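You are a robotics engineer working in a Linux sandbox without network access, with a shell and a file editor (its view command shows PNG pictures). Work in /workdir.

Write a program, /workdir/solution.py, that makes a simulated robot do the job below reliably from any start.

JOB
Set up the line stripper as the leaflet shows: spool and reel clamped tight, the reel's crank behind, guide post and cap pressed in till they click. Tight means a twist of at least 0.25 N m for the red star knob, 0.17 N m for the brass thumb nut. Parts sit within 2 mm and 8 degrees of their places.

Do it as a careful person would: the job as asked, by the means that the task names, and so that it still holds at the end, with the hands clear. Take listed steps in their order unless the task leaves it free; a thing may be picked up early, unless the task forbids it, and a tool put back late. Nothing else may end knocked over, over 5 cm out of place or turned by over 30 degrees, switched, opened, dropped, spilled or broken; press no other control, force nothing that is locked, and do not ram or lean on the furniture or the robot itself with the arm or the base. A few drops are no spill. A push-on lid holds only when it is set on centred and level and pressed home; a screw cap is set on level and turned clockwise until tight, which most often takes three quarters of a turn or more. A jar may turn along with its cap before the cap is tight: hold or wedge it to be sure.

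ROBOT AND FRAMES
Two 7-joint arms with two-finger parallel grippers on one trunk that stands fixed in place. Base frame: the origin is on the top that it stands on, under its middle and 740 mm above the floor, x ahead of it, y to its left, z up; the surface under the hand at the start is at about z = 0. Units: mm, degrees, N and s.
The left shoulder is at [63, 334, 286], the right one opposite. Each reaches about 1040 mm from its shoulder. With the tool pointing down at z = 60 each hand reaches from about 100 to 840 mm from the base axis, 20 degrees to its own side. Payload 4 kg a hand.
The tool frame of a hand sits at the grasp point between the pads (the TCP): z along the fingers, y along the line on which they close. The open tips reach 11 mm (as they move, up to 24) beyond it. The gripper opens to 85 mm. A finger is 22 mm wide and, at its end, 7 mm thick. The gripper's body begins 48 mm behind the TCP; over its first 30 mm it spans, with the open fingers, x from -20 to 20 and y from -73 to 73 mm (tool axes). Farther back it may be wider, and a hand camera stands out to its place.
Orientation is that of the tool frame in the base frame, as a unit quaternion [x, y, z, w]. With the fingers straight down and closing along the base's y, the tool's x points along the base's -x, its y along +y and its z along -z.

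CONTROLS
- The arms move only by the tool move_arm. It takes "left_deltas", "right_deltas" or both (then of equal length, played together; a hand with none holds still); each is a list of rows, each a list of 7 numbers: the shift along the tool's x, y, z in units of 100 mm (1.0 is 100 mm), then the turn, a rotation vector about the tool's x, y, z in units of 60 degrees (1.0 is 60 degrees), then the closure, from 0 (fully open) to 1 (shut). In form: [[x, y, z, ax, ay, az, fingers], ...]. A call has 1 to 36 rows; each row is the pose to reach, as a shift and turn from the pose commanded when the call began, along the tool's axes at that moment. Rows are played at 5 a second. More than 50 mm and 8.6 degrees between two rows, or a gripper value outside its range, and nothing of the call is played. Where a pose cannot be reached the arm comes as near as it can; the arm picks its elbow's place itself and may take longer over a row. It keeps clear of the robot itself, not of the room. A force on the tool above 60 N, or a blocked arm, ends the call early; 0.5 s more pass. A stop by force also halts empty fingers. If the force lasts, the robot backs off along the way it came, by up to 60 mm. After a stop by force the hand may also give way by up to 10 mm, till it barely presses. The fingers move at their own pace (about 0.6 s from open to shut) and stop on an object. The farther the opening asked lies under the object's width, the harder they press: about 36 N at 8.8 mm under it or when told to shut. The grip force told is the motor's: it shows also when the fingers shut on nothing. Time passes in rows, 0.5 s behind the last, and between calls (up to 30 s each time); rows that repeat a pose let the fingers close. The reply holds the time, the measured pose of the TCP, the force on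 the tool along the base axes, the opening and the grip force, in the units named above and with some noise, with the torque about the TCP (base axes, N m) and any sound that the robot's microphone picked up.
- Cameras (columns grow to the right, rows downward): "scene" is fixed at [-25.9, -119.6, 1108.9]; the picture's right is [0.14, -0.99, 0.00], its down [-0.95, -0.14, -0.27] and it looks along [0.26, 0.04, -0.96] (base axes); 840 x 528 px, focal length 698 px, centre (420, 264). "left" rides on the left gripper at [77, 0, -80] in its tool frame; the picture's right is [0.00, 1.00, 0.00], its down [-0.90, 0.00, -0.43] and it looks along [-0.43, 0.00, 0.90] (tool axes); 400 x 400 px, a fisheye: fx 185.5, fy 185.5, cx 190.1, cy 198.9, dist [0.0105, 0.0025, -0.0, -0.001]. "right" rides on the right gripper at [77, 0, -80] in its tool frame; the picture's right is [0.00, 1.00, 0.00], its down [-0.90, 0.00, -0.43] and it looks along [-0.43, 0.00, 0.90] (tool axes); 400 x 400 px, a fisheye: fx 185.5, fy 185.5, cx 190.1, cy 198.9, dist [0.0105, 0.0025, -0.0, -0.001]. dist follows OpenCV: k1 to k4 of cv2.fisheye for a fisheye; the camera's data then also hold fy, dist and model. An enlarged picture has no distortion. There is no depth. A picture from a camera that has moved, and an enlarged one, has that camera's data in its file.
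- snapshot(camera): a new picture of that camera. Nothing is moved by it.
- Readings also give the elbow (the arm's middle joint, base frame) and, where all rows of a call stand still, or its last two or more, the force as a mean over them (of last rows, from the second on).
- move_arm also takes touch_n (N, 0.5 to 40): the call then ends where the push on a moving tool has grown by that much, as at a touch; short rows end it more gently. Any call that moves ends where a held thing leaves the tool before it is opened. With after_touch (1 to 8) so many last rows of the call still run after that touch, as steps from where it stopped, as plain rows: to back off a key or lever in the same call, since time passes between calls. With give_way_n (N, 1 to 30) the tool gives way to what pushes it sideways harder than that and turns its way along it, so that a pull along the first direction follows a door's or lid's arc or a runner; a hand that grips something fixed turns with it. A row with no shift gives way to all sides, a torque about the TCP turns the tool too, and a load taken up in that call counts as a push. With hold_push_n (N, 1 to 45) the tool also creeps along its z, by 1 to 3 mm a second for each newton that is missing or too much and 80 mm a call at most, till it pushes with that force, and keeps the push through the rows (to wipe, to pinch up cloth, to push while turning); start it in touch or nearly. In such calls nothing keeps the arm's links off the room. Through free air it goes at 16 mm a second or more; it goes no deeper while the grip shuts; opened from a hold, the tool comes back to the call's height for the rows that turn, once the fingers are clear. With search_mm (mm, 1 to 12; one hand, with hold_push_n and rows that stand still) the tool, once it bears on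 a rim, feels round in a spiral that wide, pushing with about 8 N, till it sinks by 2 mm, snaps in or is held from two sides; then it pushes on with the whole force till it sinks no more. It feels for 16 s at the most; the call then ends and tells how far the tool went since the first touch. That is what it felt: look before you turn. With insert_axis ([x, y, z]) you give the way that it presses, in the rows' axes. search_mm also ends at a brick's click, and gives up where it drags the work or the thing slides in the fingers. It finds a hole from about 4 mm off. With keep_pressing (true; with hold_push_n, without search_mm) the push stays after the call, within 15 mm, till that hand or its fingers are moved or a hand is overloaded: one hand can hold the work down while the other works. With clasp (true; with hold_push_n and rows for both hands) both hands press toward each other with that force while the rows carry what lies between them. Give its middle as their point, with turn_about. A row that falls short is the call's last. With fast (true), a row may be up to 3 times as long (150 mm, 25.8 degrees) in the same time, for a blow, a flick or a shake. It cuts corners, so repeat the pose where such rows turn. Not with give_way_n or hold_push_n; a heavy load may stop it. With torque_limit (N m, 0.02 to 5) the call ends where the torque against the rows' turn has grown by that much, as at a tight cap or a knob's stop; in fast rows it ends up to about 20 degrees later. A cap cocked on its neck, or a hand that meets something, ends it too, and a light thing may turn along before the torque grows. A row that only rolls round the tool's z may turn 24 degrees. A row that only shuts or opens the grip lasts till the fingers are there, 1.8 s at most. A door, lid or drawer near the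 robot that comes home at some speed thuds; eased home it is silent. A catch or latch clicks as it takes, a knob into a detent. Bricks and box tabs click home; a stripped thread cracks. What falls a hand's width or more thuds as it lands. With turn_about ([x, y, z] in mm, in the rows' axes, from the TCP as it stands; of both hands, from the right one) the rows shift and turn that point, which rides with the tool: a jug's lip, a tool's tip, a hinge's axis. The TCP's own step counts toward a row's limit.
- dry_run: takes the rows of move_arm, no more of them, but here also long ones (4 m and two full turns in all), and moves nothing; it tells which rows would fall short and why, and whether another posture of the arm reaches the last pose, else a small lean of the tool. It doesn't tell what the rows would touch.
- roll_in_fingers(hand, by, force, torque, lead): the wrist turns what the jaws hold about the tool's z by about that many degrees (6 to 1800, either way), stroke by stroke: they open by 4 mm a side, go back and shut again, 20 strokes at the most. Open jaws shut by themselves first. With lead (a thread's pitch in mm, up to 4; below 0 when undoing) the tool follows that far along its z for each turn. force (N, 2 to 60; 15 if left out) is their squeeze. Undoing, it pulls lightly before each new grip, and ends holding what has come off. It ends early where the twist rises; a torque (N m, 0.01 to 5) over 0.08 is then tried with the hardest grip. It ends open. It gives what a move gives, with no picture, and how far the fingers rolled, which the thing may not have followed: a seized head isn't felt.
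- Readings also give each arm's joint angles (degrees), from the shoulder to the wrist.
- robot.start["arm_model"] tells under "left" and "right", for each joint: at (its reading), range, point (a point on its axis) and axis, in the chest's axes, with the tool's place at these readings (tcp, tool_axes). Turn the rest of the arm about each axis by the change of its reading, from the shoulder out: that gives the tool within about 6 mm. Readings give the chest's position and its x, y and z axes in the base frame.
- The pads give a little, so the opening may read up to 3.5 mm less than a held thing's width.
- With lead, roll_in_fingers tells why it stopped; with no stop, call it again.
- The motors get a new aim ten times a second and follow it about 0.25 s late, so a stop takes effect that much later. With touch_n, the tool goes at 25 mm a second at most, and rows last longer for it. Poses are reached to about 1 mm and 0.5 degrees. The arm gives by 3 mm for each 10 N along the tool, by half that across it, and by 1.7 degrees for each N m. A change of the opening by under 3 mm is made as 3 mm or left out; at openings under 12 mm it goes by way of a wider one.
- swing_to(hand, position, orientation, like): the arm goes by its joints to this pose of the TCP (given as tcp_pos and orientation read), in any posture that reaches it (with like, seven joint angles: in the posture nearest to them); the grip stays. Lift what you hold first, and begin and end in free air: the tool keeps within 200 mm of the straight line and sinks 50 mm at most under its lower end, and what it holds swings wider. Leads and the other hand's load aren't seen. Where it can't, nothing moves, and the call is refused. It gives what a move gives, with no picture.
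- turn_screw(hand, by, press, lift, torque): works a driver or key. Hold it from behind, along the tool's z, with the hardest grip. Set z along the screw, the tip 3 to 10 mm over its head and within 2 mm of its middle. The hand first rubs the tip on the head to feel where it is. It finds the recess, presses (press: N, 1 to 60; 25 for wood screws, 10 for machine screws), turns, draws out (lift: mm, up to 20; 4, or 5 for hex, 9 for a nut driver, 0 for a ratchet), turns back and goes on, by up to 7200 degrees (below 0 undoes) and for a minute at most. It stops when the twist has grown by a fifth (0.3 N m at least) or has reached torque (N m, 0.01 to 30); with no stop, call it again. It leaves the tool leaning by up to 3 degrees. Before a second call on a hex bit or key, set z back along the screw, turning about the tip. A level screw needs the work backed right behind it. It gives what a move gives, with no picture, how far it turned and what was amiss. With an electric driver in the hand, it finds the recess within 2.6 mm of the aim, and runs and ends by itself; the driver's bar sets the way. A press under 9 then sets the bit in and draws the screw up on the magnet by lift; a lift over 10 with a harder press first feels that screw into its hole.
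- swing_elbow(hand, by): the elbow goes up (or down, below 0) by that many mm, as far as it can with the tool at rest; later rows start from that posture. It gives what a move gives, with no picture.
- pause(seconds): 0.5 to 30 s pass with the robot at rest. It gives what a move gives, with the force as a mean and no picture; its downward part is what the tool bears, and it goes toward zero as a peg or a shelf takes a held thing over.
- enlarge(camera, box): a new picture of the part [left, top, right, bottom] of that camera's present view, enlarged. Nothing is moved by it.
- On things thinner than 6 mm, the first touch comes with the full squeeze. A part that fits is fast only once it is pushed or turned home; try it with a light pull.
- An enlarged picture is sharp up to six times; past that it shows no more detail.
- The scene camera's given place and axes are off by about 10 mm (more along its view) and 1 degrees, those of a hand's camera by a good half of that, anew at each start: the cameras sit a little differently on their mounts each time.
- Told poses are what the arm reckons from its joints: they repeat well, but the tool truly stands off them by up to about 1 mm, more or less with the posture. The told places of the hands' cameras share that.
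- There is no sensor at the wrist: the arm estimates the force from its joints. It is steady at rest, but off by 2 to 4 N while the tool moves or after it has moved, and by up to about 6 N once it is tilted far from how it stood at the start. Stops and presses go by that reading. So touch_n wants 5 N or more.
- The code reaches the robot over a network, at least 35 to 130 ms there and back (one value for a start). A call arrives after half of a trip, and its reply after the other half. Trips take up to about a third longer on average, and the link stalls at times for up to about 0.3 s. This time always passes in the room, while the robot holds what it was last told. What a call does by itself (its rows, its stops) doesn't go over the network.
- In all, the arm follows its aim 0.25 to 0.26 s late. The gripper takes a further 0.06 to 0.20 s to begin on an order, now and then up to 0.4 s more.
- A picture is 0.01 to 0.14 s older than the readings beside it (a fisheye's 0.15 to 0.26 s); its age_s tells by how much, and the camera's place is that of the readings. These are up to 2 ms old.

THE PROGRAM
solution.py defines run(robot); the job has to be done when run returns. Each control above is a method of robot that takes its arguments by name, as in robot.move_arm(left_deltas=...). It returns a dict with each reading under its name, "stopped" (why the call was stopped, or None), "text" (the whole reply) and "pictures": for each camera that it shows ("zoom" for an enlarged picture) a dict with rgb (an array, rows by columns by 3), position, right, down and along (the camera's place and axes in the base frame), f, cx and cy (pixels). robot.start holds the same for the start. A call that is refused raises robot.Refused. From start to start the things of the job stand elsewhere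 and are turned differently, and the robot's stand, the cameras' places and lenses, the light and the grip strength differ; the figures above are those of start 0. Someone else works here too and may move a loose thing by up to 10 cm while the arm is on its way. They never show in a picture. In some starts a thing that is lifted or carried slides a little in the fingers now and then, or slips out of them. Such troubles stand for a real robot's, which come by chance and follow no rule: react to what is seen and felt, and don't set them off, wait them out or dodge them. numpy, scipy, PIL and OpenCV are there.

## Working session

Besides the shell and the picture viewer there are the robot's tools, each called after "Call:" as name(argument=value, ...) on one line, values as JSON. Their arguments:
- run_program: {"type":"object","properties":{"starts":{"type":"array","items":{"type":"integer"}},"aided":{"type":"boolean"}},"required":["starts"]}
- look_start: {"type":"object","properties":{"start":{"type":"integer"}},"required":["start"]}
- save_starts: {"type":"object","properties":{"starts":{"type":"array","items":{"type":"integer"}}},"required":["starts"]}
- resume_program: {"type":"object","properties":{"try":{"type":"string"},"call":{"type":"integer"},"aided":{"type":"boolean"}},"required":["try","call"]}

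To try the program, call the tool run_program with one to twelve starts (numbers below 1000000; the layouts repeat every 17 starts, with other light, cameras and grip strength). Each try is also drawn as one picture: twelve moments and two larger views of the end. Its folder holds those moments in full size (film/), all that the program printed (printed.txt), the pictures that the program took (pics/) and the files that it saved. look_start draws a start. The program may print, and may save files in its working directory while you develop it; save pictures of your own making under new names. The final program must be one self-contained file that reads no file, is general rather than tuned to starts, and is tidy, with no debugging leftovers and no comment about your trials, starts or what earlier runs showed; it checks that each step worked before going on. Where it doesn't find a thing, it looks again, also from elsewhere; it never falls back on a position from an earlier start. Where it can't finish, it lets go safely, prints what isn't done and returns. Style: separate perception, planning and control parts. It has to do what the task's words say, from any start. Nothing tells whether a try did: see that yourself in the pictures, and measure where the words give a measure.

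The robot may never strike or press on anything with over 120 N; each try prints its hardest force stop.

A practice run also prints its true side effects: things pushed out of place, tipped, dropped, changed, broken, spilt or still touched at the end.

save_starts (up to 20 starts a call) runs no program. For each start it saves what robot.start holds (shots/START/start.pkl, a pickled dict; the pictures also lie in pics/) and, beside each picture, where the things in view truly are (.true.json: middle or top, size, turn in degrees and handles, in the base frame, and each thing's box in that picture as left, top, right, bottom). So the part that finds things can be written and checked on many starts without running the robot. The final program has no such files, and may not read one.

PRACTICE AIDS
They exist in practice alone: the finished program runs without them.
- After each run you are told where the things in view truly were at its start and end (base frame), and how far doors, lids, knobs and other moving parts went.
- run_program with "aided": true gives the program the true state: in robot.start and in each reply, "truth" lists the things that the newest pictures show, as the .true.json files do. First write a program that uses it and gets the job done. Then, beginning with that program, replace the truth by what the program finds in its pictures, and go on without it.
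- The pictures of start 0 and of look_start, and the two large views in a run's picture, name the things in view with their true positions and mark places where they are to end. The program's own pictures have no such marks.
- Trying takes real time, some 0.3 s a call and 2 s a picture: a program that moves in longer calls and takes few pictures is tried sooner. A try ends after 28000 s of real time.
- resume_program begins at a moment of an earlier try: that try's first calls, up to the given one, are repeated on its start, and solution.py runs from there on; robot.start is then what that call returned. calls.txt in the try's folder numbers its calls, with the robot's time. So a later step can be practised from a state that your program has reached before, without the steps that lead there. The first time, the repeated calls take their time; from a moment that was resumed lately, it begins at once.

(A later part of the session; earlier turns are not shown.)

```bash
cd /workdir && cat src/c_cameras.py src/d_finding.py
```

```text
# ======================================================================================
# Perception: cameras and their calibration
# ======================================================================================

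CAMERA_PLACE = np.array([77.0, 0.0, -80.0])
WIDE_TILES = ((-0.45, -0.35, 0.5), (0.45, -0.35, 0.5))    # middle and half width, on the plane at depth 1
# The ranges of the logarithms of red over green, of blue over green and of lightness.
COLOURS = {"white": ((-0.06, 0.06), (-0.06, 0.09), (-0.9, 1)), "cream": ((-0.05, 0.08), (-0.3, -0.06), (-1.3, 1)),
           "black": ((-0.1, 0.12), (-0.15, 0.15), (-9, -0.5)), "steel": ((-0.06, 0.12), (-0.17, 0.08), (-1.6, 1)),
           "brass": ((0.0, 0.6), (-9, -0.46), (-9, 1)), "wood": ((0.09, 0.32), (-0.5, -0.18), (-9, 1)),
           "red": ((0.38, 9), (-0.25, 0.2), (-9, 1)), "blue": ((-9, -0.26), (0.35, 9), (-9, 1)),
           "green": ((-9, -0.35), (-9, -0.15), (-9, 1))}


class Camera:
    """A hand's camera. Its correction is how it truly sits, seen from where it is told to sit."""

    def __init__(self, robot, hand):
        self.robot, self.hand = robot, hand
        self.lens = robot.snapshot(camera=hand)["pictures"][hand]
        self.correction = pose()
        self.balance = np.ones(3)

    def _pixels(self, spots):
        lens = self.lens
        matrix = np.array([[lens["f"], 0, lens["cx"]], [0, lens["fy"], lens["cy"]], [0, 0, 1.0]])
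        return cv2.fisheye.distortPoints(spots[None], matrix, np.array(lens["dist"], float))[0]

    def _enlarge(self, across, down, half, screen):
        spots = np.array([across, down]) + half * np.array([(-1.0, 0), (1, 0), (0, -1), (0, 1)])
        pixels = np.clip(self._pixels(spots), 0, len(self.lens["rgb"]))
        reply = self.robot.enlarge(camera=self.hand, box=[*pixels.min(axis=0).tolist(), *pixels.max(axis=0).tolist()])
        return View(reply["pictures"]["zoom"], self, screen)

    def wide(self, screen):
        return [self._enlarge(*tile, screen) for tile in WIDE_TILES]

    def close(self, tool, point, radius, screen):
        mount = pose(CAMERA_PLACE, pitch=-25.5) @ pose(yaw=90) @ self.correction
        sight = apply(inverse(tool @ mount), point)
        half = np.clip(radius * length(sight) / sight[2] ** 2, 0.17, 0.7)
        return self._enlarge(*(sight[:2] / sight[2]), half, screen)


class View:
    """An enlarged picture. Its screen is the part of the robot that may have been in the way."""

    def __init__(self, picture, camera, screen):
        self.rgb = np.ascontiguousarray(picture["rgb"], np.uint8)
        self.camera = camera
        self.screen = screen.only(screen.distances(picture["position"])[:, 0] > 15)
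        self.told = pose(picture["position"])
        axes = np.transpose([picture["right"], picture["down"], picture["along"]])
        self.told[:3, :3] = Rotation.from_matrix(axes).as_matrix()
        self.focal = picture["f"]
        self.centre = np.array([picture["cx"], picture["cy"]]) - 0.25
        self.size = np.array(self.rgb.shape[1::-1])

    @property
    def frame(self):
        return self.told @ self.camera.correction

    @property
    def eye(self):
        return self.frame[:3, 3]

    def project(self, points):
        local = apply(inverse(self.frame), points)
        return local[..., :2] / np.maximum(local[..., 2:], 1.0) * self.focal + self.centre

    def sights(self, pixels):
        """The lines of sight through these pixels, in the camera's axes."""
        flat = (np.reshape(pixels, (-1, 2)) - self.centre) / self.focal
        return unit(np.c_[flat, np.ones(len(flat))])

    def shows(self, pixels, border=2):
        return ((pixels > border) & (pixels < self.size - 1 - border)).all(axis=-1)

    def scale(self, point):
        """Pixels for each millimetre at that point."""
        return self.focal / max(apply(inverse(self.frame), point)[2], 1.0)

    def screens_before(self, point, radius, screens):
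        return (screens + self.screen).near(np.linspace(point, self.eye, 14), radius + 20)

    def visible(self, samples, screens):
        samples = samples.facing(self.eye)
        samples = samples.only(self.shows(self.project(samples.points)))
        return samples.only(~screens.hide(self.eye, samples.points))

    @cached_property
    def shades(self):
        """The picture on a scale on which edges count alike in light and shadow."""
        return cv2.GaussianBlur(np.log(self.rgb + np.float32(24)), (0, 0), 0.6 + self.focal / 2500)

    @cached_property
    def _masks(self):
        red, green, blue = cv2.split(np.log(cv2.GaussianBlur(np.float32(self.rgb * self.camera.balance), (0, 0), 1) + 8))
        tints = cv2.merge([red - green, blue - green, green - np.float32(np.log(255))])
        return {colour: np.packbits(cv2.inRange(tints, *np.array(ranges, float).T.copy()), axis=1)
                for colour, ranges in COLOURS.items()}

    def mask(self, colour):
        return np.float32(np.unpackbits(self._masks[colour], axis=1))

    @lru_cache(maxsize=24)
    def edge_field(self, shrink):
        """The picture's edges at a smaller size: for each pixel, a vector at twice their angle."""
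        small = cv2.resize(self.shades, None, fx=1 / shrink, fy=1 / shrink, interpolation=cv2.INTER_AREA)
        x, y = cv2.Sobel(small, -1, 1, 0, scale=1 / 8), cv2.Sobel(small, -1, 0, 1, scale=1 / 8)
        xx, xy, yy = ((a * b).sum(axis=-1) for a, b in ((x, x), (x, y), (y, y)))
        return cv2.GaussianBlur(np.dstack([xx - yy, 2 * xy]) / (xx + yy + 0.09 ** 2)[..., None], (0, 0), 0.7)

    @cached_property
    def features(self):
        sift = cv2.SIFT_create(nfeatures=500, contrastThreshold=0.015, enable_precise_upscale=True)
        spots, looks = sift.detectAndCompute(cv2.cvtColor(self.rgb, cv2.COLOR_RGB2GRAY), None)
        return self.sights([spot.pt for spot in spots]), looks


def matched_sights(views):
    """Rows of: two views' numbers, and their two lines of sight to the same spot."""
    matches = []
    for (i, first), (j, second) in itertools.combinations(enumerate(views), 2):
        (sights, looks), (other_sights, other_looks) = first.features, second.features
        if 30 < length(first.eye - second.eye) < 450 and min(len(sights), len(other_sights)) > 1:
            matches += [(i, j, *sights[best.queryIdx], *other_sights[best.trainIdx])
                        for best, rival in cv2.BFMatcher().knnMatch(looks, other_looks, k=2)
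                        if best.distance < 0.7 * rival.distance]
    return np.array(matches)


def calibrate(views):
    """Corrects the cameras' mounts so that lines of sight to the same spot meet."""
    cameras = list(dict.fromkeys(view.camera for view in views))
    owners = [cameras.index(view.camera) for view in views]
    told = np.array([view.told for view in views])

    def misses(values, matches):
        frames = told @ np.array([twist(six[:3], six[3:]) for six in values.reshape(-1, 6)])[owners]
        first, second = frames[matches[:, 0].astype(int)], frames[matches[:, 1].astype(int)]
        a = np.einsum("nij,nj->ni", first[:, :3, :3], matches[:, 2:5])
        b = np.einsum("nij,nj->ni", second[:, :3, :3], matches[:, 5:8])
        normal, base = np.cross(a, b), second[:, :3, 3] - first[:, :3, 3]
        sine = length(normal) + 1e-9
        ranges = np.array([(np.cross(base, sight) * normal).sum(axis=1) for sight in (b, a)]) / sine ** 2
        in_pixels = (base * normal).sum(axis=1) / sine / length(ranges.T) * views[0].focal
        return in_pixels, (sine > 0.12) & (ranges > 170).all(axis=0) & (ranges < 900).all(axis=0)

    def errors(values, matches, scale):
        miss = misses(values, matches)[0]
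        return np.r_[np.sign(miss) * scale * np.sqrt(np.log1p((miss / scale) ** 2)), 0.02 * values]

    values, matches = np.zeros(6 * len(cameras)), matched_sights(views)
    miss, plausible = misses(values, matches)
    matches = matches[plausible & (np.abs(miss) < 20)]
    for scale in (4, 1.5, 0.5, 0.3):
        values = least_squares(errors, values, args=(matches, scale), x_scale="jac", max_nfev=15).x
    for camera, six in zip(cameras, values.reshape(-1, 6)):
        camera.correction = twist(six[:3], six[3:])


def white_balance(views):
    """The gains that make the brightest things in the views, white paper and white paint, neutral."""
    pixels = np.concatenate([cv2.resize(view.rgb, (80, 80), interpolation=cv2.INTER_AREA) for view in views])
    pixels = pixels[pixels.max(axis=-1) < 248].astype(float)
    brightest = pixels[pixels.min(axis=1) >= np.percentile(pixels.min(axis=1), 92)]
    return np.median(brightest[:, 1:2] / brightest, axis=0)

# ======================================================================================
# Perception: fitting shapes to pictures
# ======================================================================================


def sample(image, pixels):
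    pixels = np.ascontiguousarray(pixels, np.float32)
    return cv2.remap(image, pixels, None, cv2.INTER_LINEAR, borderMode=cv2.BORDER_REPLICATE)


def outline(view, edges):
    """Where the edges lie in the picture, and which way is across them."""
    pixels = view.project(edges.points)
    along = unit(view.project(edges.points + 0.1 * edges.tangents) - pixels)
    return pixels, along[:, ::-1] * (-1, 1)


def edge_evidence(view, edges, pivot, reach):
    """For each edge sample: the places across it, in mm, of the three clearest edges within the reach;
    how clear they are; and how far the sample moves for each shift and turn about the pivot."""
    pixels, across = outline(view, edges)
    scale = view.scale(pivot)
    count = int(reach * scale) + 4
    steps = np.arange(-count, count + 1)
    lines = pixels[:, None] + steps[:, None] * across[:, None]
    sideways = across[:, None, ::-1] * (1, -1) * max(1.0, 0.4 * scale)
    profiles = sum(sample(view.shades, lines + shift * sideways) for shift in (-1, 0, 1)) / 3
    slope = length(np.gradient(profiles, axis=1))
    before, here, after = slope[:, :-2], slope[:, 1:-1], slope[:, 2:]
    peaks = np.where((here > before) & (here >= after), here, 0)
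    places = steps[1:-1] + np.clip((after - before) / (4 * here - 2 * before - 2 * after + 1e-9), -0.5, 0.5)
    clearest = np.argsort(-peaks, axis=1)[:, :3]
    places, peaks = (np.take_along_axis(values, clearest, axis=1) for values in (places, peaks))
    moves = np.stack([((view.project(edges.points + axis) - pixels) * across).sum(axis=1) for axis in np.eye(3)], 1)
    turns = np.radians(np.cross(edges.points - pivot, moves))
    return (places / scale, peaks ** 2 / (peaks ** 2 + 0.05 ** 2), np.c_[moves, turns] / scale,
            np.full(len(pixels), np.hypot(0.3, 0.5 / scale)))


def colour_match(shape, frame, view, screens):
    """How well the shape's colour fills its outline and ends there, and what share of the shape shows."""
    front = shape.skin.at_most(300).moved(frame).facing(view.eye)
    front = front.only(~shape.solids.moved(frame).hide(view.eye, front.points))
    skin = view.visible(front, screens)
    weights = (unit(view.eye - skin.points) * skin.first).sum(axis=1)
    if len(weights) < 3:
        return 0.0, 1e-9
    pixels, ways = view.project(apply(frame, shape.edges.points)), heading(np.arange(0, 360, 20))[:, :2]
    around = pixels[(pixels @ ways.T).argmax(axis=0)] + ways * (2 + 1.5 * view.scale(frame[:3, 3]))
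    mask = view.mask(shape.colour)
    inside = np.average(sample(mask, [view.project(skin.points)])[0], weights=weights)
    return min(1.0, 0.25 + inside) * (1 - 0.25 * sample(mask, [around]).mean()), len(weights) / len(front.points)


@dataclass
class Fit:
    shape: Shape
    frame: np.ndarray
    score: float = 0.0          # how far the pictures bear out the shape's edges and colour, from 0 to 1
    agreement: float = 0.0      # the same for its visible edges alone

    @property
    def middle(self):
        return apply(self.frame, self.shape.middle)

    def __lt__(self, other):
        return self.score < other.score


def fit(shape, frame, views, screens, slack, doubt=(30, 30, 30, 20, 20, 20), axes=np.eye(3)):
    """Moves a shape by about the slack at most, until its edges lie on those of the pictures.

    The doubt tells how far it may be expected to shift along and turn about the given axes.
    """
    to_axes = np.kron(np.eye(2), axes.T)
    stiffness = to_axes.T @ np.diag(8.0 / np.square(doubt)) @ to_axes
    screens = [view.screens_before(apply(frame, shape.middle), shape.radius, screens) for view in views]
    total, samples = np.zeros(6), shape.edges.at_most(1200)
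    for width in slack * np.array([0.6, 0.3, 0.12, 0, 0]):
        pivot, solids, edges = apply(frame, shape.middle), shape.solids.moved(frame), samples.moved(frame)
        seen = [(view, view.visible(edges, solids + others)) for view, others in zip(views, screens)]
        evidence = [edge_evidence(view, part, pivot, 2 * width + 0.6) for view, part in seen if len(part.points) > 8]
        if not evidence:
            return Fit(shape, frame)
        places, clearness, motion, noise = (np.concatenate(field) for field in zip(*evidence))
        step = np.zeros(6)
        for share in (1, 1, 0.8, 0.65, 0.5):
            blur = np.hypot(share * width, noise)
            votes = clearness * np.exp(-0.5 * ((places - (motion @ step)[:, None]) / blur[:, None]) ** 2)
            support = votes.sum(axis=1)
            aims = (votes * places).sum(axis=1) / (support + 1e-9)
            weighted = motion.T * support / (support + 0.4) / blur ** 2
            step = np.linalg.solve(weighted @ motion + stiffness, weighted @ aims - stiffness @ total)
        if not shape.period:
            step[3:] -= frame[:3, 2] * (step[3:] @ frame[:3, 2])
        total += step
        frame = twist(pivot + step[:3], step[3:]) @ pose(-pivot) @ frame
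    matches, shares = zip(*(colour_match(shape, frame, *pair) for pair in zip(views, screens)))
    in_sight, agreement = min(1.0, 1.7 * max(shares)), float(votes.max(axis=1).mean())
    return Fit(shape, frame, agreement * in_sight * float(np.average(matches, weights=shares)), agreement)


# ======================================================================================
# Perception: searching for things
# ======================================================================================

LEVELS = (10, 12, 22, 28, 56)       # the heights of the faces on which a part may lie
PERCH_LEVELS = (*LEVELS, 38, 70, 139, 160)
CLEAR, SURE, LIKELY, POSSIBLE = 0.55, 0.45, 0.35, 0.15     # scores of a fit
LEVEL_MOVES = (30, 30, 0.01, 0.001, 0.001, 20)
UPRIGHT_MOVES = (30, 30, 30, 0.001, 0.001, 20)
TILTS = ((15, 30, 45, 60), (75, 90, 105), (120, 135, 150, 165, 180))    # leaning, on the side, upside down
ASKEW = [pose(yaw=yaw) for yaw in range(-16, 17, 2)]


def best_views(views, points, screens, count):
    """Some views that show these points well, from different sides."""
    middle = points.mean(axis=0)
    worth = {}
    for view in views:
        shown = points[view.shows(view.project(points))]
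        if len(shown):
            before = view.screens_before(middle, length(points - middle).max(), screens)
            worth[view] = (np.sum(~before.hide(view.eye, shown)) / len(points)) ** 2 * view.scale(middle) ** 0.5
    chosen = []
    while len(chosen) < count and max(worth.values(), default=0) > 0:
        chosen.append(max(worth, key=worth.get))
        sight = chosen[-1].eye - middle
        worth = {view: value * min(1, 0.5 + angle_between(view.eye - middle, sight) / 50)
                 for view, value in worth.items() if view not in chosen}
    return chosen


def scan(shape, attitudes, spots, views, screens, pitch):
    """Tries the shape in each attitude at each spot: its heart over the spot, its lowest point level with it.
    Gives the best placing for each attitude."""
    middle = np.append(spots[:, :2].mean(axis=0), spots[:, 2].max())
    edges = shape.edges.at_most(250 + 20 * len(shape.solids.frames))
    screens = [view.screens_before(middle, 1.5 * shape.radius, screens) for view in views]
    placings = []
    for attitude in attitudes:
        frame = shifted(attitude, middle - (*apply(attitude, shape.heart)[:2], shape.lowest(attitude)))
        heart, solids, moved = apply(frame, shape.heart), shape.solids.moved(frame), edges.moved(frame)
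        scores, count = np.zeros(len(spots)), 10
        for view, others in zip(views, screens):
            pixels, across = outline(view, view.visible(moved, solids + others))
            if len(pixels):
                shrink = max(1, round(pitch * view.scale(heart) / 2))
                shifts = view.project(heart + spots - middle) - view.project(heart)
                field = sample(view.edge_field(shrink), (pixels + 0.5) / shrink - 0.5 + shifts[:, None] / shrink)
                doubled = np.c_[across[:, 0] ** 2 - across[:, 1] ** 2, 2 * across[:, 0] * across[:, 1]]
                scores += field.reshape(len(spots), -1) @ np.float32(doubled.ravel())
                count += len(pixels)
        placings.append(Fit(shape, shifted(frame, spots[scores.argmax()] - middle), scores.max() / count))
    return sorted(placings, reverse=True)


def search_pitch(shape):
    return float(np.clip(shape.radius / 12, 2, 6))


def upright_attitudes(shape):
    step = np.degrees(1.6 * search_pitch(shape) / shape.radius) * (3 if shape.period == 90 else 1)
    return [pose(yaw=yaw) for yaw in spread(shape.period / 2, step)]


def tilted_attitudes(shape, tilts):
    spins = {0: (0,), 60: (0, 15, 30, 45), 90: (0, 30, 60), 180: (0, 90), 360: QUARTERS}[shape.period]
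    step = np.degrees(2 * search_pitch(shape) / shape.radius)
    return [pose(yaw=yaw, pitch=tilt) @ pose(yaw=spin) for tilt in tilts for spin in spins
            for yaw in spread(180, step / (np.sin(np.radians(tilt)) + 0.02 if shape.period in (0, 90) else 1))]


def coloured_patches(shape, area, views, screens, ground=Solids(), height=None):
    """Patches of spots within the area (two corners) where the shape's colour shows, the clearest first."""
    pitch, size = search_pitch(shape), length(shape.skin.points - shape.heart).mean()
    xs, ys = (np.arange(low, high, 2 * pitch) for low, high in zip(area[0][:2], area[1][:2]))
    floor = grid(xs, ys, [0])
    floor[:, 2] = ground.heights(floor, PERCH_LEVELS)
    points = floor + UP * (height or shape.skin.points[:, 2].max())
    sightings = []
    for view in views:
        pixels = view.project(points)
        shown = np.flatnonzero(view.shows(pixels))
        columns, rows = pixels[shown].round().astype(int).T
        sightings.append((shown, view.mask(shape.colour)[rows, columns]))
    shown, votes = (np.concatenate(field) for field in zip(*sightings))
    share = np.bincount(shown, votes, len(points)) / (np.bincount(shown, None, len(points)) + 0.3)
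    share[share < 0.2] = 0
    voted = np.flatnonzero(share)
    share[voted] *= ~screens.hide(points[voted] + UP * 300, points[voted] + UP * 5)
    share, around = (cv2.GaussianBlur(share.reshape(len(xs), -1), (0, 0), blur * size / pitch) for blur in (0.25, 0.8))
    peak = cv2.dilate(share, np.ones((2 * int(0.5 * size / pitch) + 1,) * 2))
    share = np.where((share > 0.1) & (share > 0.8 * peak), np.maximum(share - around, 0) + 0.1 * share, 0).ravel()
    patches = []
    while share.any():
        within = length((floor - floor[share.argmax()])[:, :2]) < 10 + 0.36 * shape.radius
        share[within] = 0
        levels = set(floor[within, 2]) - {0, 10, 12} | ({0, 5.5, 11} if floor[within, 2].min() < 15 else set())
        offsets = grid(spread(pitch, pitch), spread(pitch, pitch), sorted(levels) if len(ground.frames) else [0])
        patches.append((floor[within, None] * (1, 1, 0) + offsets).reshape(-1, 3))
    return patches


def settle(shape, attitudes, spots, views, screens, tries=2, doubt=(30, 30, 30, 20, 20, 20)):
    """The best fit of the shape that starts from one of these attitudes and spots."""
    pitch = search_pitch(shape)
    return max(fit(shape, placing.frame, views, screens, 1.6 * pitch, doubt)
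               for placing in scan(shape, attitudes, spots, views, screens, pitch)[:tries])


def find_flat(shape, attitudes, patches, views, screens):
    """Fits of a large thing that stands flat on the table, the best first."""
    fits = []
    for spots in patches:
        nominal = spots.mean(axis=0) + shape.edges.at_most(60).points - shape.heart * (1, 1, 0) + UP * 15
        fits.append(settle(shape, attitudes, spots, best_views(views, nominal, screens, 7), screens, doubt=LEVEL_MOVES))
    return sorted(fits, reverse=True)


def find_stripper(views):
    patches = coloured_patches(STRIPPER, ((0, -600), (750, 750)), views, TRUNK)[:3]
    return max(find_flat(STRIPPER, ASKEW, patches, views, TRUNK), default=Fit(STRIPPER, pose()))


def find_leaflet(stripper, views, screens):
    spots = apply(stripper, grid(np.arange(230, 330, 6), np.arange(-200, 200, 6), [4]))
    return find_flat(LEAFLET, ASKEW, [spots], views, screens)[0]


def find_boards(area, views, screens):
    boards = []
    for shape, count in ((WIDE_BOARD, 2), (NARROW_BOARD, 1)):
        taken = joined(box(125, 100, (0, 60)).moved(board.frame) for board in boards)
        patches = coloured_patches(shape, area, views, screens + taken)[:3 * count]
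        boards += distinct(find_flat(shape, upright_attitudes(shape), patches, views, screens))[:count]
    return boards


def distinct(fits):
    """The fits without those that lie within a better one."""
    kept = []
    for found in sorted(fits, reverse=True):
        if all(other.shape.solids.moved(other.frame).distance(found.middle)[0] > 3 for other in kept):
            kept.append(found)
    return kept


def resting(found, screens):
    """The fit, marked down if it sinks into the table or into another thing."""
    points = found.shape.edges.points[::3]
    points = apply(found.frame, points[points[:, 2] > found.shape.sunk - 0.1])
    depth = -min(screens.near(found.middle, found.shape.radius).distance(points).min(), points[:, 2].min())
    return Fit(found.shape, found.frame, found.score * float(np.interp(depth, (2.5, 6), (1, 0.3))))


def either_way(kind, found, views, screens):
    """The better of this fit and of the same turned over or, for the reel, turned round."""
    shape = kind.shape
    flips = [pose(yaw=180)] if kind is REEL else [] if kind.reversible else [pose(roll=180)]
    turned = [fit(shape, found.frame @ pose(shape.heart) @ flip @ pose(-shape.heart), views, screens, 3)
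              for flip in flips]
    return max(resting(option, screens) for option in [found] + turned)


def place_part(kind, spots, views, screens, any_attitude):
    """The best fit of a part at these spots."""
    shape = kind.shape
    options = [settle(shape, upright_attitudes(shape), spots, views, screens, tries=2 if shape.period else 1)]
    if any_attitude:
        options += [settle(shape, tilted_attitudes(shape, tilts), spots, views, screens)
                    for tilts in TILTS[:2 if kind.reversible else 3]]
    return either_way(kind, max(options, key=lambda option: resting(option, screens)), views, screens)


def find_parts(kind, count, area, views, world, any_attitude):
    """Fits for that many of the likeliest places of such a part in the area, the most certain first."""
    shape, screens, places = kind.shape, world.screens, []
    for spots in coloured_patches(shape, area, views, screens, world.perches)[:150]:
        nominal = spots.mean(axis=0) + shape.radius * 0.8 * heading(np.arange(0, 360, 45)) + UP * (shape.middle[2] + 12)
        chosen = best_views(views, nominal, screens, 4)
        placing = scan(shape, upright_attitudes(shape), spots, chosen[:2], screens, search_pitch(shape))[0]
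        places.append((resting(placing, screens).score + placing.score, spots, chosen))
    likeliest = sorted(range(len(places)), key=lambda number: -places[number][0])[:count]
    if any_attitude:
        likeliest = {*likeliest, *range(min(count, len(places)))}
    fits = [place_part(kind, *places[number][1:], screens, any_attitude) for number in likeliest]
    for board in world.things:
        if kind is POST and board.shape is NARROW_BOARD:
            frame = board.frame @ pose(POST_HOLDER)
            chosen = best_views(views, apply(frame, grid([0], [0], [30, 70, 100])), screens, 4)
            fits.append(fit(shape, frame, chosen, screens, 4))
    return [found for found in distinct(fits) if not world.has_part_at(found.middle)]


def refit(part, views, world):
    """The pose of a part that lies about where it is thought to, from close views."""
    shape, frame, screens = part.shape, part.frame, world.without(part).screens
    found = fit(shape, frame, views, screens, 4)
    stayed = part.handled and length(found.middle - part.middle) < 2 and found.agreement >= LIKELY
    if stayed and found.score > POSSIBLE:
        found.score = max(found.score, SURE)
    if not (part.handled and found.score >= SURE):
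        found = either_way(part.kind, found, views, screens)
        if found.score < CLEAR:
            offsets = spread(8 + 0.3 * shape.radius, search_pitch(shape))
            middle = apply(frame, shape.heart) * (1, 1, 0)
            levels = {shape.lowest(frame), *world.ground.heights(middle + 3 * grid(offsets, offsets, [0]), LEVELS)}
            spots = middle + grid(offsets, offsets, sorted(levels))
            found = max(found, place_part(part.kind, spots, views, screens, True))
    return levelled(found, views, world.without(part))


def levelled(found, views, world):
    """A part that lies nearly level does so exactly, and right on a known face, if the views allow that."""
    shape = found.shape
    lean = lean_of(shape.resting_axis(found.frame))
    if length(lean) > 14:
        return found
    frame = twist(found.middle, -lean) @ pose(-found.middle) @ found.frame
    under = world.ground.heights(apply(frame, shape.edges.at_most(20).points), LEVELS)
    gap = min(shape.lowest(frame) - under, key=abs)
    options = [(frame, UPRIGHT_MOVES)]
    if abs(gap) < 3.6 and not (shape.sunk and tilt_of(frame) < 1):
        options.insert(0, (shifted(frame, -UP * gap), LEVEL_MOVES))
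    for start, moves in options:
        level = fit(shape, start, views, world.screens, 2.5, moves)
        if level.score > 0.62 * found.score:
            return Fit(shape, level.frame, found.score)
    return found


def fit_in_hand(shape, in_tool, tool, view, screens):
    """How a held part lies in the tool frame. The jaws let it slide along the pads and turn between them."""
    doubt = (20, 0.5, 20, 0.3, 15, 5)
    fits = [fit(shape, tool @ in_tool, [view], screens, 2.5, doubt, tool[:3, :3])]
    if fits[0].agreement < CLEAR:
        fits += [fit(shape, tool @ shifted(in_tool, slide), [view], screens, 4, doubt, tool[:3, :3])
                 for slide in grid((-4, 0, 4), [0], (-4, 0, 4, 8))]
    found = max(fits, key=lambda found: (found.score > POSSIBLE) * found.agreement + 0.05 * (found is fits[0]))
    return Fit(shape, inverse(tool) @ found.frame, (found.score > POSSIBLE) * found.agreement)
```

```bash
cd /workdir && cat src/e_planning.py src/f_grasping.py
```

```text
# ======================================================================================
# Planning: reach, clearance, routes and viewpoints
# ======================================================================================

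FINGERS_DOWN = pose(roll=180)
WRIST_RANGE = (251.0, 724.0)
LINK_RADIUS = 55.0
AMPLE_ROOM = 20.0
# Degrees of care: clear of things; also well clear of the other hand; also of where a part may have been pushed to.
BARE, USUAL, WARY = range(3)


def tool_down(at, yaw, pitch=0.0, roll=0.0):
    """A tool pose. Yaw is the bearing of the camera's side; a positive pitch swings the tips that way."""
    return pose(at, yaw) @ FINGERS_DOWN @ pose(pitch=pitch, roll=roll)


def backed(tool, distance):
    return tool @ pose((0, 0, -distance))


def parking(hand, world):
    """Where an idle hand waits: high up, and well to the side of the stripper once that is found."""
    aside = 280.0
    if world.stripper:
        aside = max(SIDES[hand] * world.stripper.frame[1, 3] + 460, 480 if hand == "left" else 0)
    return tool_down((350, aside * SIDES[hand], 420), 0)


def wrist_of(tool):
    return tool[:3, 3] - HAND_LENGTH * tool[:3, 2]


def joints_of(hand, tool):
    """The posture with the elbow up: the shoulder's turn and pitch, the elbow's bend,
    the forearm's roll, the wrist's bend and the hand's roll."""
    def corner(side, other_side, opposite):
        return math.degrees(math.acos(max(-1, min(1, (side ** 2 + other_side ** 2 - opposite ** 2)
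                                                  / (2 * side * other_side)))))

    x, y, z = wrist_of(tool) - SHOULDERS[hand]
    span, turn = math.hypot(x, y, z), bearing((x, y))
    pitch = bearing((z, math.hypot(x, y))) - corner(UPPER_ARM, span, FOREARM)
    bend = 180 - corner(UPPER_ARM, FOREARM, span)
    wrist = pose(yaw=turn, pitch=pitch + bend).T @ tool
    return np.array([turn, pitch, bend, bearing(wrist[:2, 2]), bearing((wrist[2, 2], math.hypot(*wrist[:2, 2]))),
                     bearing((wrist[2, 0], -wrist[2, 1]))])


def elbow_at(hand, joints):
    return pose(SHOULDERS[hand], *joints[:2]) @ pose(UP * UPPER_ARM, 0, joints[2])


def tool_at(hand, joints):
    return elbow_at(hand, joints) @ pose(UP * FOREARM, *joints[3:5]) @ pose(UP * HAND_LENGTH, joints[5] + 180)


def swing_time(hand, start, goal):
    return float(np.abs(joints_of(hand, goal) - joints_of(hand, start)).max()) / 20


def strain(hand, tool):
    """By how much the pose lies beyond the arm's easy range, in mm or degrees; negative within it."""
    x, y, z = wrist_of(tool) - SHOULDERS[hand]
    span = math.hypot(x, y, z)
    turn, _, _, twisted, bent, rolled = np.abs(joints_of(hand, tool))
    return max(WRIST_RANGE[0] - span, span - WRIST_RANGE[1], 150 - math.hypot(x, y),
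               turn - 125, twisted - 110, bent - 108, 8 - bent, rolled - 163)


def reaches(hand, tool):
    return strain(hand, tool) <= 0


def drawn_in(hand, tool):
    """The pose shifted level, toward or away from the shoulder, until the wrist is within its range."""
    span = wrist_of(tool) - SHOULDERS[hand]
    allowed = np.clip(length(span), WRIST_RANGE[0] + 0.1, WRIST_RANGE[1] - 0.1)
    outward = span * (1, 1, 0)
    return shifted(tool, unit(outward) * np.sqrt(max(allowed ** 2 - span[2] ** 2, 0)) - outward)


def arm_solids(hand, tool, opening=FULL_OPENING):
    def link(start, end):
        return cylinder(LINK_RADIUS, (-40, length(end - start) + 40)).moved(twist(start, lean_of(end - start)))

    elbow, wrist = elbow_at(hand, joints_of(hand, tool))[:3, 3], wrist_of(tool)
    return joined([link(SHOULDERS[hand], elbow), link(elbow, wrist), link(apply(tool, (0, 0, -240)), wrist),
                   *(solids.moved(tool) for solids, _ in hand_solids(round(opening)))])


@dataclass
class Load:
    """A part in a hand: its pose in the tool frame, its width there, where it lay, and how the camera last saw it."""
    part: Thing
    in_tool: np.ndarray
    width: float = 0.0
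    origin: np.ndarray = None
    seen: Fit = None


@dataclass
class Route:
    """A straight way up, the stops of the swings across, and a straight way down."""
    up: list
    across: list
    down: list


class Space:
    """The room in which one arm moves while the other is parked."""

    def __init__(self, hand, world, care=USUAL):
        other, = set(SIDES) - {hand}
        parked = parking(other, world)
        self.hand = hand
        self.obstacles = world.obstacles + arm_solids(other, parked)
        if care >= USUAL:
            self.obstacles += cylinder(130, (-330, 60)).moved(parked)
        if care >= WARY:
            self.obstacles += joined(cylinder(part.shape.radius + 90, (0, part.solids.tops.max()), part.middle[:2])
                                     for part in world.loose())

    def hand_room(self, tool, opening):
        """By how much the hand and its arm clear everything, up to what counts as ample."""
        wrist, elbow = wrist_of(tool), elbow_at(self.hand, joints_of(self.hand, tool))[:3, 3]
        links = np.r_[np.linspace(elbow, wrist, 6), [wrist + 60 * tool[:3, 2]]]
        room = min(self.obstacles.distance(links).min() - LINK_RADIUS - 5, AMPLE_ROOM)
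        for points, middle, radius, margin in hand_points(round(opening)):
            near = self.obstacles.near(apply(tool, middle), radius + margin + room)
            if len(near.frames):
                room = min(room, near.distance(apply(tool, points)).min() - margin)
        return room

    def thing_room(self, shape, frame):
        near = self.obstacles.near(apply(frame, shape.middle), shape.radius + AMPLE_ROOM)
        return min(near.distance(apply(frame, shape.edges.points[::3])).min(), AMPLE_ROOM)

    def allows(self, tool, opening, room=0.0):
        return reaches(self.hand, tool) and self.hand_room(tool, opening) >= room

    def crowding(self, tools, opening, spare=0.0):
        """A cost that grows as the hand comes near things in these poses; infinite if it cannot take them."""
        cost = 0.0
        for tool in tools:
            room = self.hand_room(tool, opening) - spare if reaches(self.hand, tool) else -1
            if room < 0:
                return np.inf
            cost += 4 / (1 + room)
        return cost

    def way_out(self, tool, opening):
        """A cost that grows where the hand cannot simply rise from this pose."""
        return min(25, 3 * self.crowding([drawn_in(self.hand, shifted(tool, UP * rise)) for rise in (130, 260)], opening, 8))


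class Router:
    """Finds a way between two poses for a hand with this opening and load."""

    def __init__(self, hand, world, opening, load, start, goal):
        self.hand, self.opening, self.load, self.ends = hand, opening, load, (start, goal)
        self.spaces = [Space(hand, world, care) for care in (BARE, USUAL, WARY)]
        self.slack = max(5, *(strain(hand, tool) + 2 for tool in self.ends))

    def route(self):
        """The route that crosses at the lowest safe height, else a roundabout one, else None."""
        least = min(0, *(self._room(tool, USUAL, None) - 1 for tool in self.ends))
        lowest = min(tool[2, 3] for tool in self.ends)
        for (care, room), height in itertools.product(((WARY, 15), (USUAL, 18), (USUAL, 6)),
                                                      np.arange(lowest, max(lowest + 1, 460), 20)):
            up, down = (self._ascent(tool, height) for tool in self.ends)
            across, stops = self._swings(*(joints_of(self.hand, leg[-1]) for leg in (up, down)))
            if (all(self._room(tool, care, self.load) >= room for tool in across)
                    and all(self._room(tool, USUAL, None) >= least for tool in up[1:] + down[1:])):
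                return Route(up, stops, down[::-1])
        return self._detour()

    def _detour(self):
        """Trees of short swings grow from both ends, at random, until one more swing can join them."""
        def room(tool):
            return min(self._room(tool, BARE, self.load), 10)

        def free(first, last):
            tools = self._swings(first, last)[0]
            needed = np.clip(min(room(tools[0]), room(tools[-1])) - 1, 0, 6)
            return all(room(tool) >= needed for tool in tools[1:-1])

        up, down = (max((self._ascent(tool, tool[2, 3] + rise) for rise in (0, 15, 30, 60)), key=lambda leg: room(leg[-1]))
                    for tool in self.ends)
        trees = [[[joints_of(self.hand, leg[-1])]] for leg in (up, down)]
        random = np.random.default_rng()
        for tree in trees * 1000:
            way = tree[random.integers(len(tree))]
            joints = way[-1] + random.normal(0, (10, 12, 16, 20, 20, 25))
            if room(tool_at(self.hand, joints)) >= 8 and free(way[-1], joints):
                tree.append(way + [joints])
                out, back = (min(ways, key=lambda way: length(way[-1] - joints)) for ways in trees)
                if free(out[-1], back[-1]):
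                    way = out + back[::-1]
                    return Route(up, [stop for pair in zip(way, way[1:]) for stop in self._swings(*pair)[1]], down[::-1])
        return None

    def _swings(self, first, last):
        """The poses on the way from one posture to another, and those that cut it into short swings."""
        swings = int(np.abs(last - first)[:3].max() / 50) + 1
        steps = int(np.abs(last - first) @ (0.3, 0.3, 0.3, 0.15, 0.15, 0.08) / swings) + 1
        tools = [tool_at(self.hand, joints) for joints in np.linspace(first, last, swings * steps + 1)]
        return tools, tools[steps::steps]

    def _room(self, tool, care, load):
        space = self.spaces[care]
        if strain(self.hand, tool) > self.slack:
            return -np.inf
        return min(space.hand_room(tool, self.opening),
                   space.thing_room(load.part.shape, tool @ load.in_tool) if load else AMPLE_ROOM)

    def _ascent(self, tool, height):
        rise = max(height - tool[2, 3], 0)
        steps = np.linspace(0, rise, int(np.ceil(rise / 25)) + 1)[1:]
        return [tool] + [drawn_in(self.hand, shifted(tool, UP * step)) for step in steps]


def calibration_poses(hand):
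    """Poses high over the middle of the table, turned and tilted differently."""
    side = SIDES[hand]
    return [tool_down((x, y * side, z), yaw * side, pitch, roll * side) for x, y, z, yaw, pitch, roll in (
        (400, 200, 330, 40, 8, 0), (410, 140, 320, -10, 28, 0), (420, 40, 320, -40, -8, 12),
        (380, 170, 320, -95, 28, 0), (330, 60, 330, -165, 0, 0), (420, 130, 320, -170, 12, -18))]


def viewpoint(space, screens, point, radius, distance, start, earlier=()):
    """The cost of, and a pose for, seeing the point: near the start, and unlike the earlier eyes."""
    options = []
    for yaw, pitch, aside, stretch in itertools.product(range(0, 360, 20), (0, -20, 20), (5, 25), (1, 1.3, 1.7)):
        tool = tool_down((0, 0, 0), yaw, pitch)
        sight = (tool @ pose(pitch=-aside))[:3, 2]
        tool[:3, 3] = point - stretch * distance * sight - tool[:3, :3] @ CAMERA_PLACE
        likeness = sum(max(0, 50 - angle_between(sight, point - eye)) for eye in earlier)
        way = 0.7 * swing_time(space.hand, start, tool)
        options.append((way + likeness / 2 + abs(pitch) / 20 + 10 * (stretch - 1), tool))
    spots = point + radius * np.r_[heading(np.arange(0, 360, 45)), [UP * 0]]
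    best = (np.inf, None)
    for cost, tool in sorted(options, key=lambda option: option[0]):
        if cost >= best[0]:
            break
        if space.allows(tool, FULL_OPENING, AMPLE_ROOM):
            cost += 25 * screens.hide(apply(tool, CAMERA_PLACE), spots).mean()
            best = min(best, (cost, tool), key=lambda option: option[0])
    return best

# ======================================================================================
# Planning: grasps, transfers and screwing strokes
# ======================================================================================

HOVER = 55.0            # how far back along the fingers a hand stops before it goes for a part
STEEPEST = 57.0         # how far from the vertical the fingers may point
PAD_HALF_WIDTH = 11.0
RELEASE_GAP = 7.0
PLACE_BACKS = (0, 12, 30, HOVER)
UPRIGHT, LYING, INVERTED = 0, 90, 180


@dataclass
class Grasps:
    """Ways to hold a kind of part: the tool's poses in the part's frame, the widths, how poor each hold is,
    and a number shared by the holds that differ only in where the pads touch."""
    tools: np.ndarray
    widths: np.ndarray
    costs: np.ndarray
    groups: np.ndarray


@lru_cache(maxsize=3)
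def grasps_of(kind):
    tools, facts = [], []
    for group, (handle, slant) in enumerate(itertools.product(kind.handles, range(-180, 180, 5))):
        low, high = handle.z
        reach = tip_reach(handle.width)
        lines = grid(handle.lines, [0], (low + high) / 2 + spread((high - low) / 2, 0.5))
        turns = np.array([pose((*handle.at, 0), yaw) for yaw in handle.yaws])
        for aside, depth in itertools.product((0, -3, 3, -6, 6), (-1, 0, 1, 2, 3, 4, 6, 8, 11)):
            tool = tool_down(UP * (low + high) / 2, 0, slant) @ pose((aside, 0, depth - reach))
            x, _, z = apply(inverse(tool), lines).T
            on_pad = np.clip(np.minimum(PAD_HALF_WIDTH - np.abs(x), reach - z) / 3, 0, 1)
            held = 0.5 * on_pad.reshape(len(handle.lines), -1).sum(axis=1).min()
            if held >= 2.5:
                room = kind.shape.solids.distance(fingertips(turns @ tool, handle.width))
                clear = room.reshape(len(turns), -1).min(axis=1) > 2
                cost = handle.cost + 40 / held + abs(aside) / 10
                tools.append(turns[clear] @ tool)
                facts.append(grid([handle.width], [cost], np.add(360 * group, handle.yaws))[clear])
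    return Grasps(np.concatenate(tools), *np.concatenate(facts).T)


def fingertips(tools, widths):
    """Points along the ends of both fingers, for each of these poses and openings."""
    x, side, outward = grid((-PAD_HALF_WIDTH, 0, PAD_HALF_WIDTH), (-1, 1), (3, 7)).T
    widths = np.reshape(widths, (-1, 1))
    spots = np.stack(np.broadcast_arrays(x, side * (widths / 2 + outward), tip_reach(widths)), axis=-1)
    return spots @ tools[:, :3, :3].transpose(0, 2, 1) + tools[:, None, :3, 3]


@dataclass
class Target:
    """Where a part is to go: any of these poses, reached straight down from the entry height."""
    frames: np.ndarray
    costs: np.ndarray
    floor: float
    steepest: float
    entry: float = 0.0


def seat_target(kind, seat):
    middle = kind.shape.middle
    flips = [pose()] + [pose(middle, roll=180) @ pose(-middle)] * kind.reversible
    frames = np.array([seat @ pose(UP * kind.stays_up, yaw) @ flip
                       for yaw in range(0, 360, kind.shape.period or 15) for flip in flips])
    return Target(frames, np.zeros(len(frames)), 0.0, kind.slant, kind.entry - kind.stays_up)


def spot_target(kind, spot, tilt):
    """A free spot as a target. Where the fingers would touch first, the part may fall the last bit."""
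    shape = kind.shape
    postures = ([pose(pitch=tilt) @ pose(yaw=spin) for spin in range(0, 360, 15)] if tilt == LYING else
                [pose(roll=tilt), pose(roll=INVERTED)][:1 + kind.reversible])
    attitudes = [pose(yaw=yaw) @ posture @ pose(-shape.heart) for yaw in range(0, 360, 30) for posture in postures]
    steadiest = max(map(shape.lowest, attitudes))
    frames, costs = zip(*((shifted(attitude, spot + UP * (fall - shape.lowest(attitude))), fall * (1 + (tilt == LYING)))
                          for attitude in attitudes if shape.lowest(attitude) > steadiest - 0.7
                          for fall in (0, 1.5, 3)))
    return Target(np.array(frames), np.array(costs), spot[2], STEEPEST)


@dataclass
class Transfer:
    """One hand takes a part, with the tool at this pose in the part's frame, and brings it to the goal."""
    part: Thing
    hand: str
    grasp: np.ndarray
    width: float
    opening: float
    goal: np.ndarray
    target: Target
    cost: float


class TransferPlanner:
    """Plans the moves of one part, from the pose given or else from where it is."""

    def __init__(self, world, part, frame=None):
        self.world, self.part = world.without(part), part
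        self.frame = part.frame if frame is None else frame
        self.spaces = {hand: Space(hand, self.world) for hand in SIDES}
        self.grasps = grasps_of(part.kind)
        self._picks, self._placings = {}, {}

    @cached_property
    def _candidates(self):
        """(cost, number) of the grasps that come from above and leave room for the fingertips, the best first."""
        tools = self.frame @ self.grasps.tools
        tilts = np.degrees(np.arccos(np.clip(-tools[:, 2, 2], -1, 1)))
        numbers = np.flatnonzero((tilts < STEEPEST) & (np.abs(tools[:, 2, 1]) < 0.6))
        tools = tools[numbers]
        near = self.world.obstacles.near(apply(self.frame, self.part.shape.middle), 100)
        tips = fingertips(tools, self.grasps.widths[numbers])
        room = near.distance(tips).reshape(tips.shape[:2]).min(axis=1)
        costs = self.grasps.costs[numbers] + tilts[numbers] / 15 + 10 * np.abs(tools[:, 2, 1]) + 4 / np.clip(room, 1, 4)
        for failed in self.part.missed:
            costs += 15 * ((tools[:, :3, :3] * failed[:3, :3]).sum(axis=1) ** 2 > 0.9).all(axis=1)
        return sorted(zip(costs[room > 1.2], numbers[room > 1.2]))

    def _pick(self, hand, number):
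        """The cost of taking the part with this grasp, and the opening to come with."""
        if (hand, number) not in self._picks:
            space, width = self.spaces[hand], self.grasps.widths[number]
            tool = self.frame @ self.grasps.tools[number]
            lift = space.crowding([shifted(tool, UP * rise) for rise in (0.5, 20, 50)], width)
            options = [(np.inf, width)]
            if lift < np.inf and self._clears_part(number):
                lift += space.way_out(tool, width)
                way = [backed(tool, back) for back in (1, 5, 15, 30, HOVER)]
                options = [(lift + 40 / gap + space.crowding(way, width + gap), width + gap)
                           for gap in (min(14, FULL_OPENING - width), 6)]
            self._picks[hand, number] = min(options)
        return self._picks[hand, number]

    def _clears_part(self, number):
        tool, opening = self.grasps.tools[number], round(self.grasps.widths[number] + 6)
        return all(self.part.shape.solids.distance(apply(tool, points)).min() >= margin + 0.5
                   for points, _, _, margin in hand_points(opening))

    def placing(self, hand, tool, width, target):
        """The cost of lowering the part with the tool into this pose, letting go and drawing back."""
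        key = (hand, width, target.entry, np.rint(20 * tool + 0.123).astype(int).tobytes())
        if key not in self._placings:
            space = self.spaces[hand]
            lowered = [shifted(tool, UP * rise) for rise in np.linspace(target.entry + 20, 0, 4)]
            cost = space.crowding([backed(tool, back) for back in PLACE_BACKS], width + RELEASE_GAP)
            if cost < np.inf:
                cost += space.crowding(lowered, width) + space.way_out(backed(tool, HOVER), width) / 3
            self._placings[key] = cost
        return self._placings[key]

    def can_pick(self, dearest=np.inf):
        tried = Counter()
        for _, number in self._candidates:
            tried[self.grasps.groups[number]] += 1
            if tried[self.grasps.groups[number]] <= 2 and any(self._pick(hand, number)[0] < dearest for hand in SIDES):
                return True
        return False

    @staticmethod
    def goals(target, grasp, width):
        """The target's poses that this grasp can bring the part into, and their costs."""
        tools = target.frames @ grasp
        tilts = np.degrees(np.arccos(np.clip(-tools[:, 2, 2], -1, 1)))
        usable = np.flatnonzero((tilts < target.steepest + 1) & (np.abs(tools[:, 2, 1]) < 0.14))
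        usable = usable[fingertips(tools[usable], width)[..., 2].min(axis=1) > target.floor + 1.2]
        return target.frames[usable], (target.costs + tilts / 8)[usable]

    def to(self, target):
        """The best transfer to the target, or None."""
        best, least, hopeless, tried = None, np.inf, np.inf, Counter()
        for grasp_cost, number in self._candidates:
            if grasp_cost > hopeless:
                break
            grasp, width, group = self.grasps.tools[number], self.grasps.widths[number], self.grasps.groups[number]
            goals, costs = self.goals(target, grasp, width) if tried[group] < 2 else ([], [])
            tried[group] += len(goals) > 0
            for hand, (goal, goal_cost) in itertools.product(SIDES, zip(goals, costs)):
                base, tool = grasp_cost + goal_cost, goal @ grasp
                pick_cost, opening = self._pick(hand, number) if base < hopeless else (np.inf, 0)
                if base + pick_cost < least and reaches(hand, tool):
                    cost = (base + pick_cost + self.placing(hand, tool, width, target)
                            + swing_time(hand, self.frame @ grasp, tool) / 5)
                    if cost < least:
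                        least, hopeless = cost, (cost + base) / 2 - 3
                        best = Transfer(self.part, hand, grasp, width, opening, goal, target, cost)
        return best

    def to_spot(self, onward, tilt):
        """A transfer that leaves the part on a free spot with this tilt, or None.
        From there it can go on to the onward target or, if it is not upright, be righted by a quarter turn."""
        kind, best, least = self.part.kind, None, np.inf
        later = self.world.when_due(kind)
        spots = free_spots(later, self.part, onward.frames[0, :3, 3]) if self.can_pick() else []
        for tried, spot in enumerate(spots):
            if least < 52 + 8 * tried:
                break
            first = self.to(spot_target(kind, spot, tilt))
            following = onward if tilt == UPRIGHT else spot_target(kind, spot, tilt - 90)
            second = first and TransferPlanner(later, self.part, first.goal).to(following)
            if second and first.cost + second.cost < least:
                best, least = first, first.cost + second.cost
        return best


def free_spots(world, part, destination, count=12):
    """Spots on the bench and on the stripper's base with room for the part and a hand, the handiest first."""
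    radius, obstacles = length(part.shape.edges.points[:, :2]).max(), world.obstacles
    spots = apply(world.stripper.frame, grid(np.arange(-200, 330, 15), np.arange(-480, 560, 15), [0]))
    spots[:, 2] = world.stripper.solids.heights(spots, [BASE_HEIGHT])
    rims = (spots[:, None] + (radius + 10) * heading(np.arange(0, 360, 90))).reshape(-1, 3)
    rims = world.stripper.solids.heights(rims, [BASE_HEIGHT]).reshape(len(spots), -1)
    spots = spots[(rims == spots[:, 2:]).all(axis=1)]
    standing = obstacles.tops[:, None] > spots[:, 2] + 1
    room = np.where(standing, obstacles.distances(spots + UP * 5), np.inf).min(axis=0) - radius
    awkward = sum(np.maximum(np.abs(length((spots - shoulder)[:, :2]) - 460) - 200, 0) for shoulder in SHOULDERS.values())
    costs = (length(spots - part.middle) + 1.5 * length(spots - destination) + 3 * awkward
             + 4 * np.maximum(240 - length(spots), 0) - 12 * np.minimum(room, 50))
    chosen = []
    for index in np.argsort(costs):
        if room[index] > 15 and len(chosen) < count and all(length(spots[index] - spot) > 80 for spot in chosen):
            chosen.append(spots[index])
    return chosen


def set_aside(world, part, seat=None):
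    """A transfer that leaves the part on a free spot, as nearly upright as one grasp allows; or None."""
    planner = TransferPlanner(world, part)
    onward = seat_target(part.kind, world.seats(part.kind)[0] if seat is None else seat)
    tilt = abs(wrap(tilt_of(part.frame), 180 if part.kind.reversible else 360))
    transfers = (planner.to_spot(onward, goal) for goal in (UPRIGHT, LYING, INVERTED) if -110 < goal - tilt < 45)
    return next(filter(None, transfers), None)


def hindrances(world, part, seat):
    """The loose parts that lie where this part goes, or that could not be taken once it is there."""
    fitted = Thing(part.shape, seat)
    later = World([*world.without(part).things, fitted])
    for other in later.loose():
        gap = fitted.solids.distance(apply(other.frame, other.shape.edges.points)).min()
        if gap < 6 or gap < 100 and not TransferPlanner(later, other).can_pick(dearest=15):
            yield other


def crowders(world, part):
    """The loose parts round this one that leave no room to take it, the nearest first."""
    for other in sorted(world.without(part).loose(), key=lambda other: length(other.middle - part.middle)):
        if length(other.middle - part.middle) < 180 and TransferPlanner(world.without(other), part).can_pick():
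            yield other


def plan_set_down(world, hand, tool, load):
    """A pose on a free spot for a part that is in the hand; else the one that it was taken from."""
    planner, grasp, options = TransferPlanner(world, load.part), inverse(load.in_tool), []
    for tilt in (UPRIGHT, LYING):
        for spot in free_spots(planner.world, load.part, tool[:3, 3]):
            target = spot_target(load.part.kind, spot, tilt)
            for goal, cost in zip(*planner.goals(target, grasp, load.width)):
                cost += planner.placing(hand, goal @ grasp, load.width, target) + swing_time(hand, tool, goal @ grasp) / 5
                options += [(cost, goal)] * int(cost < np.inf)
            if options:
                return min(options, key=lambda option: option[0])[1]
    return load.origin


def replan(world, hand, tool, load, goal, entry):
    """The goal for a part that has moved in the fingers, or None if the hand has no room to bring it there.
    On a free spot, a part that leans a little is left to settle by itself."""
    shape, planner = load.part.shape, TransferPlanner(world, load.part)
    held = tool @ load.in_tool
    if not entry and length(turn_of(inverse(goal) @ held)) < 0.5 * shape.tipping:
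        held = shifted(held, apply(goal, shape.middle) - apply(held, shape.middle))
        return shifted(held, UP * (shape.lowest(goal) - shape.lowest(held)))
    space, tool = Space(hand, world.without(load.part), BARE), goal @ inverse(load.in_tool)
    poses = [backed(tool, back) for back in PLACE_BACKS] + [shifted(tool, UP * (entry + 10))]
    return goal if all(strain(hand, pose) < 6 and space.hand_room(pose, load.width) > -2.5 for pose in poses) else None


def plan_press(world, part, seat, nearest_hand, start):
    """A hand, and its pose with the shut fingertips on top of the part."""
    top = seat[:3, 3] + UP * (part.shape.solids.tops.max() + part.kind.stays_up)
    spaces = {hand: Space(hand, world.without(part)) for hand in SIDES}
    options = []
    for hand, yaw, slant in itertools.product(SIDES, range(0, 360, 30), (0, 8, -8)):
        tool = backed(tool_down(top, yaw, slant), tip_reach(0))
        way = swing_time(hand, start, tool) if hand == nearest_hand else 15
        options.append((spaces[hand].crowding([tool, shifted(tool, UP * 45)], 0) + abs(slant) + way / 5, hand, tool))
    return min(options, key=lambda option: option[0])[1:]


@dataclass
class Strokes:
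    """How a hand turns a part down its thread: from this pose, clockwise by the sweep, again and again."""
    hand: str
    start: np.ndarray
    sweep: float
    opening: float


def plan_strokes(world, part, seat, nearest_hand):
    """The longest and most upright strokes for which there is room, or None."""
    handle, shape = part.kind.handles[0], part.shape
    opening = 2 * length(shape.edges.points[:, :2]).max() + RELEASE_GAP
    yaws = yaw_of(part.frame) - np.arange(0, 360, 15)
    stride = (shape.period or 15) // 15
    options = []
    for hand, slant, raised in itertools.product(SIDES, (0, 6, -6, 10, -10, 15, -15), (0, 2)):
        space = Space(hand, world.without(part))
        at = seat[:3, 3] + UP * (handle.z[0] + 1 + PAD_HALF_WIDTH * np.radians(abs(slant)) + raised)
        tools = [backed(tool_down(at, yaw, slant), tip_reach(handle.width)) for yaw in yaws]
        rolls = [abs(joints_of(hand, tool)[5]) for tool in tools]
        costs = [space.crowding([tool, backed(tool, HOVER)], opening) + max(roll - 95, 0) / 8
                 for tool, roll in zip(tools, rolls)] * 2
        for first, count in itertools.product(range(0, len(yaws), stride), range(4, 13, stride)):
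            cost = max(costs[first:first + count + 1]) + 60 / count + abs(slant) / 3 + raised + (hand != nearest_hand)
            options.append((cost, Strokes(hand, tools[first], 15 * count, opening)))
    cost, strokes = min(options, key=lambda option: option[0])
    return strokes if cost < np.inf else None
```

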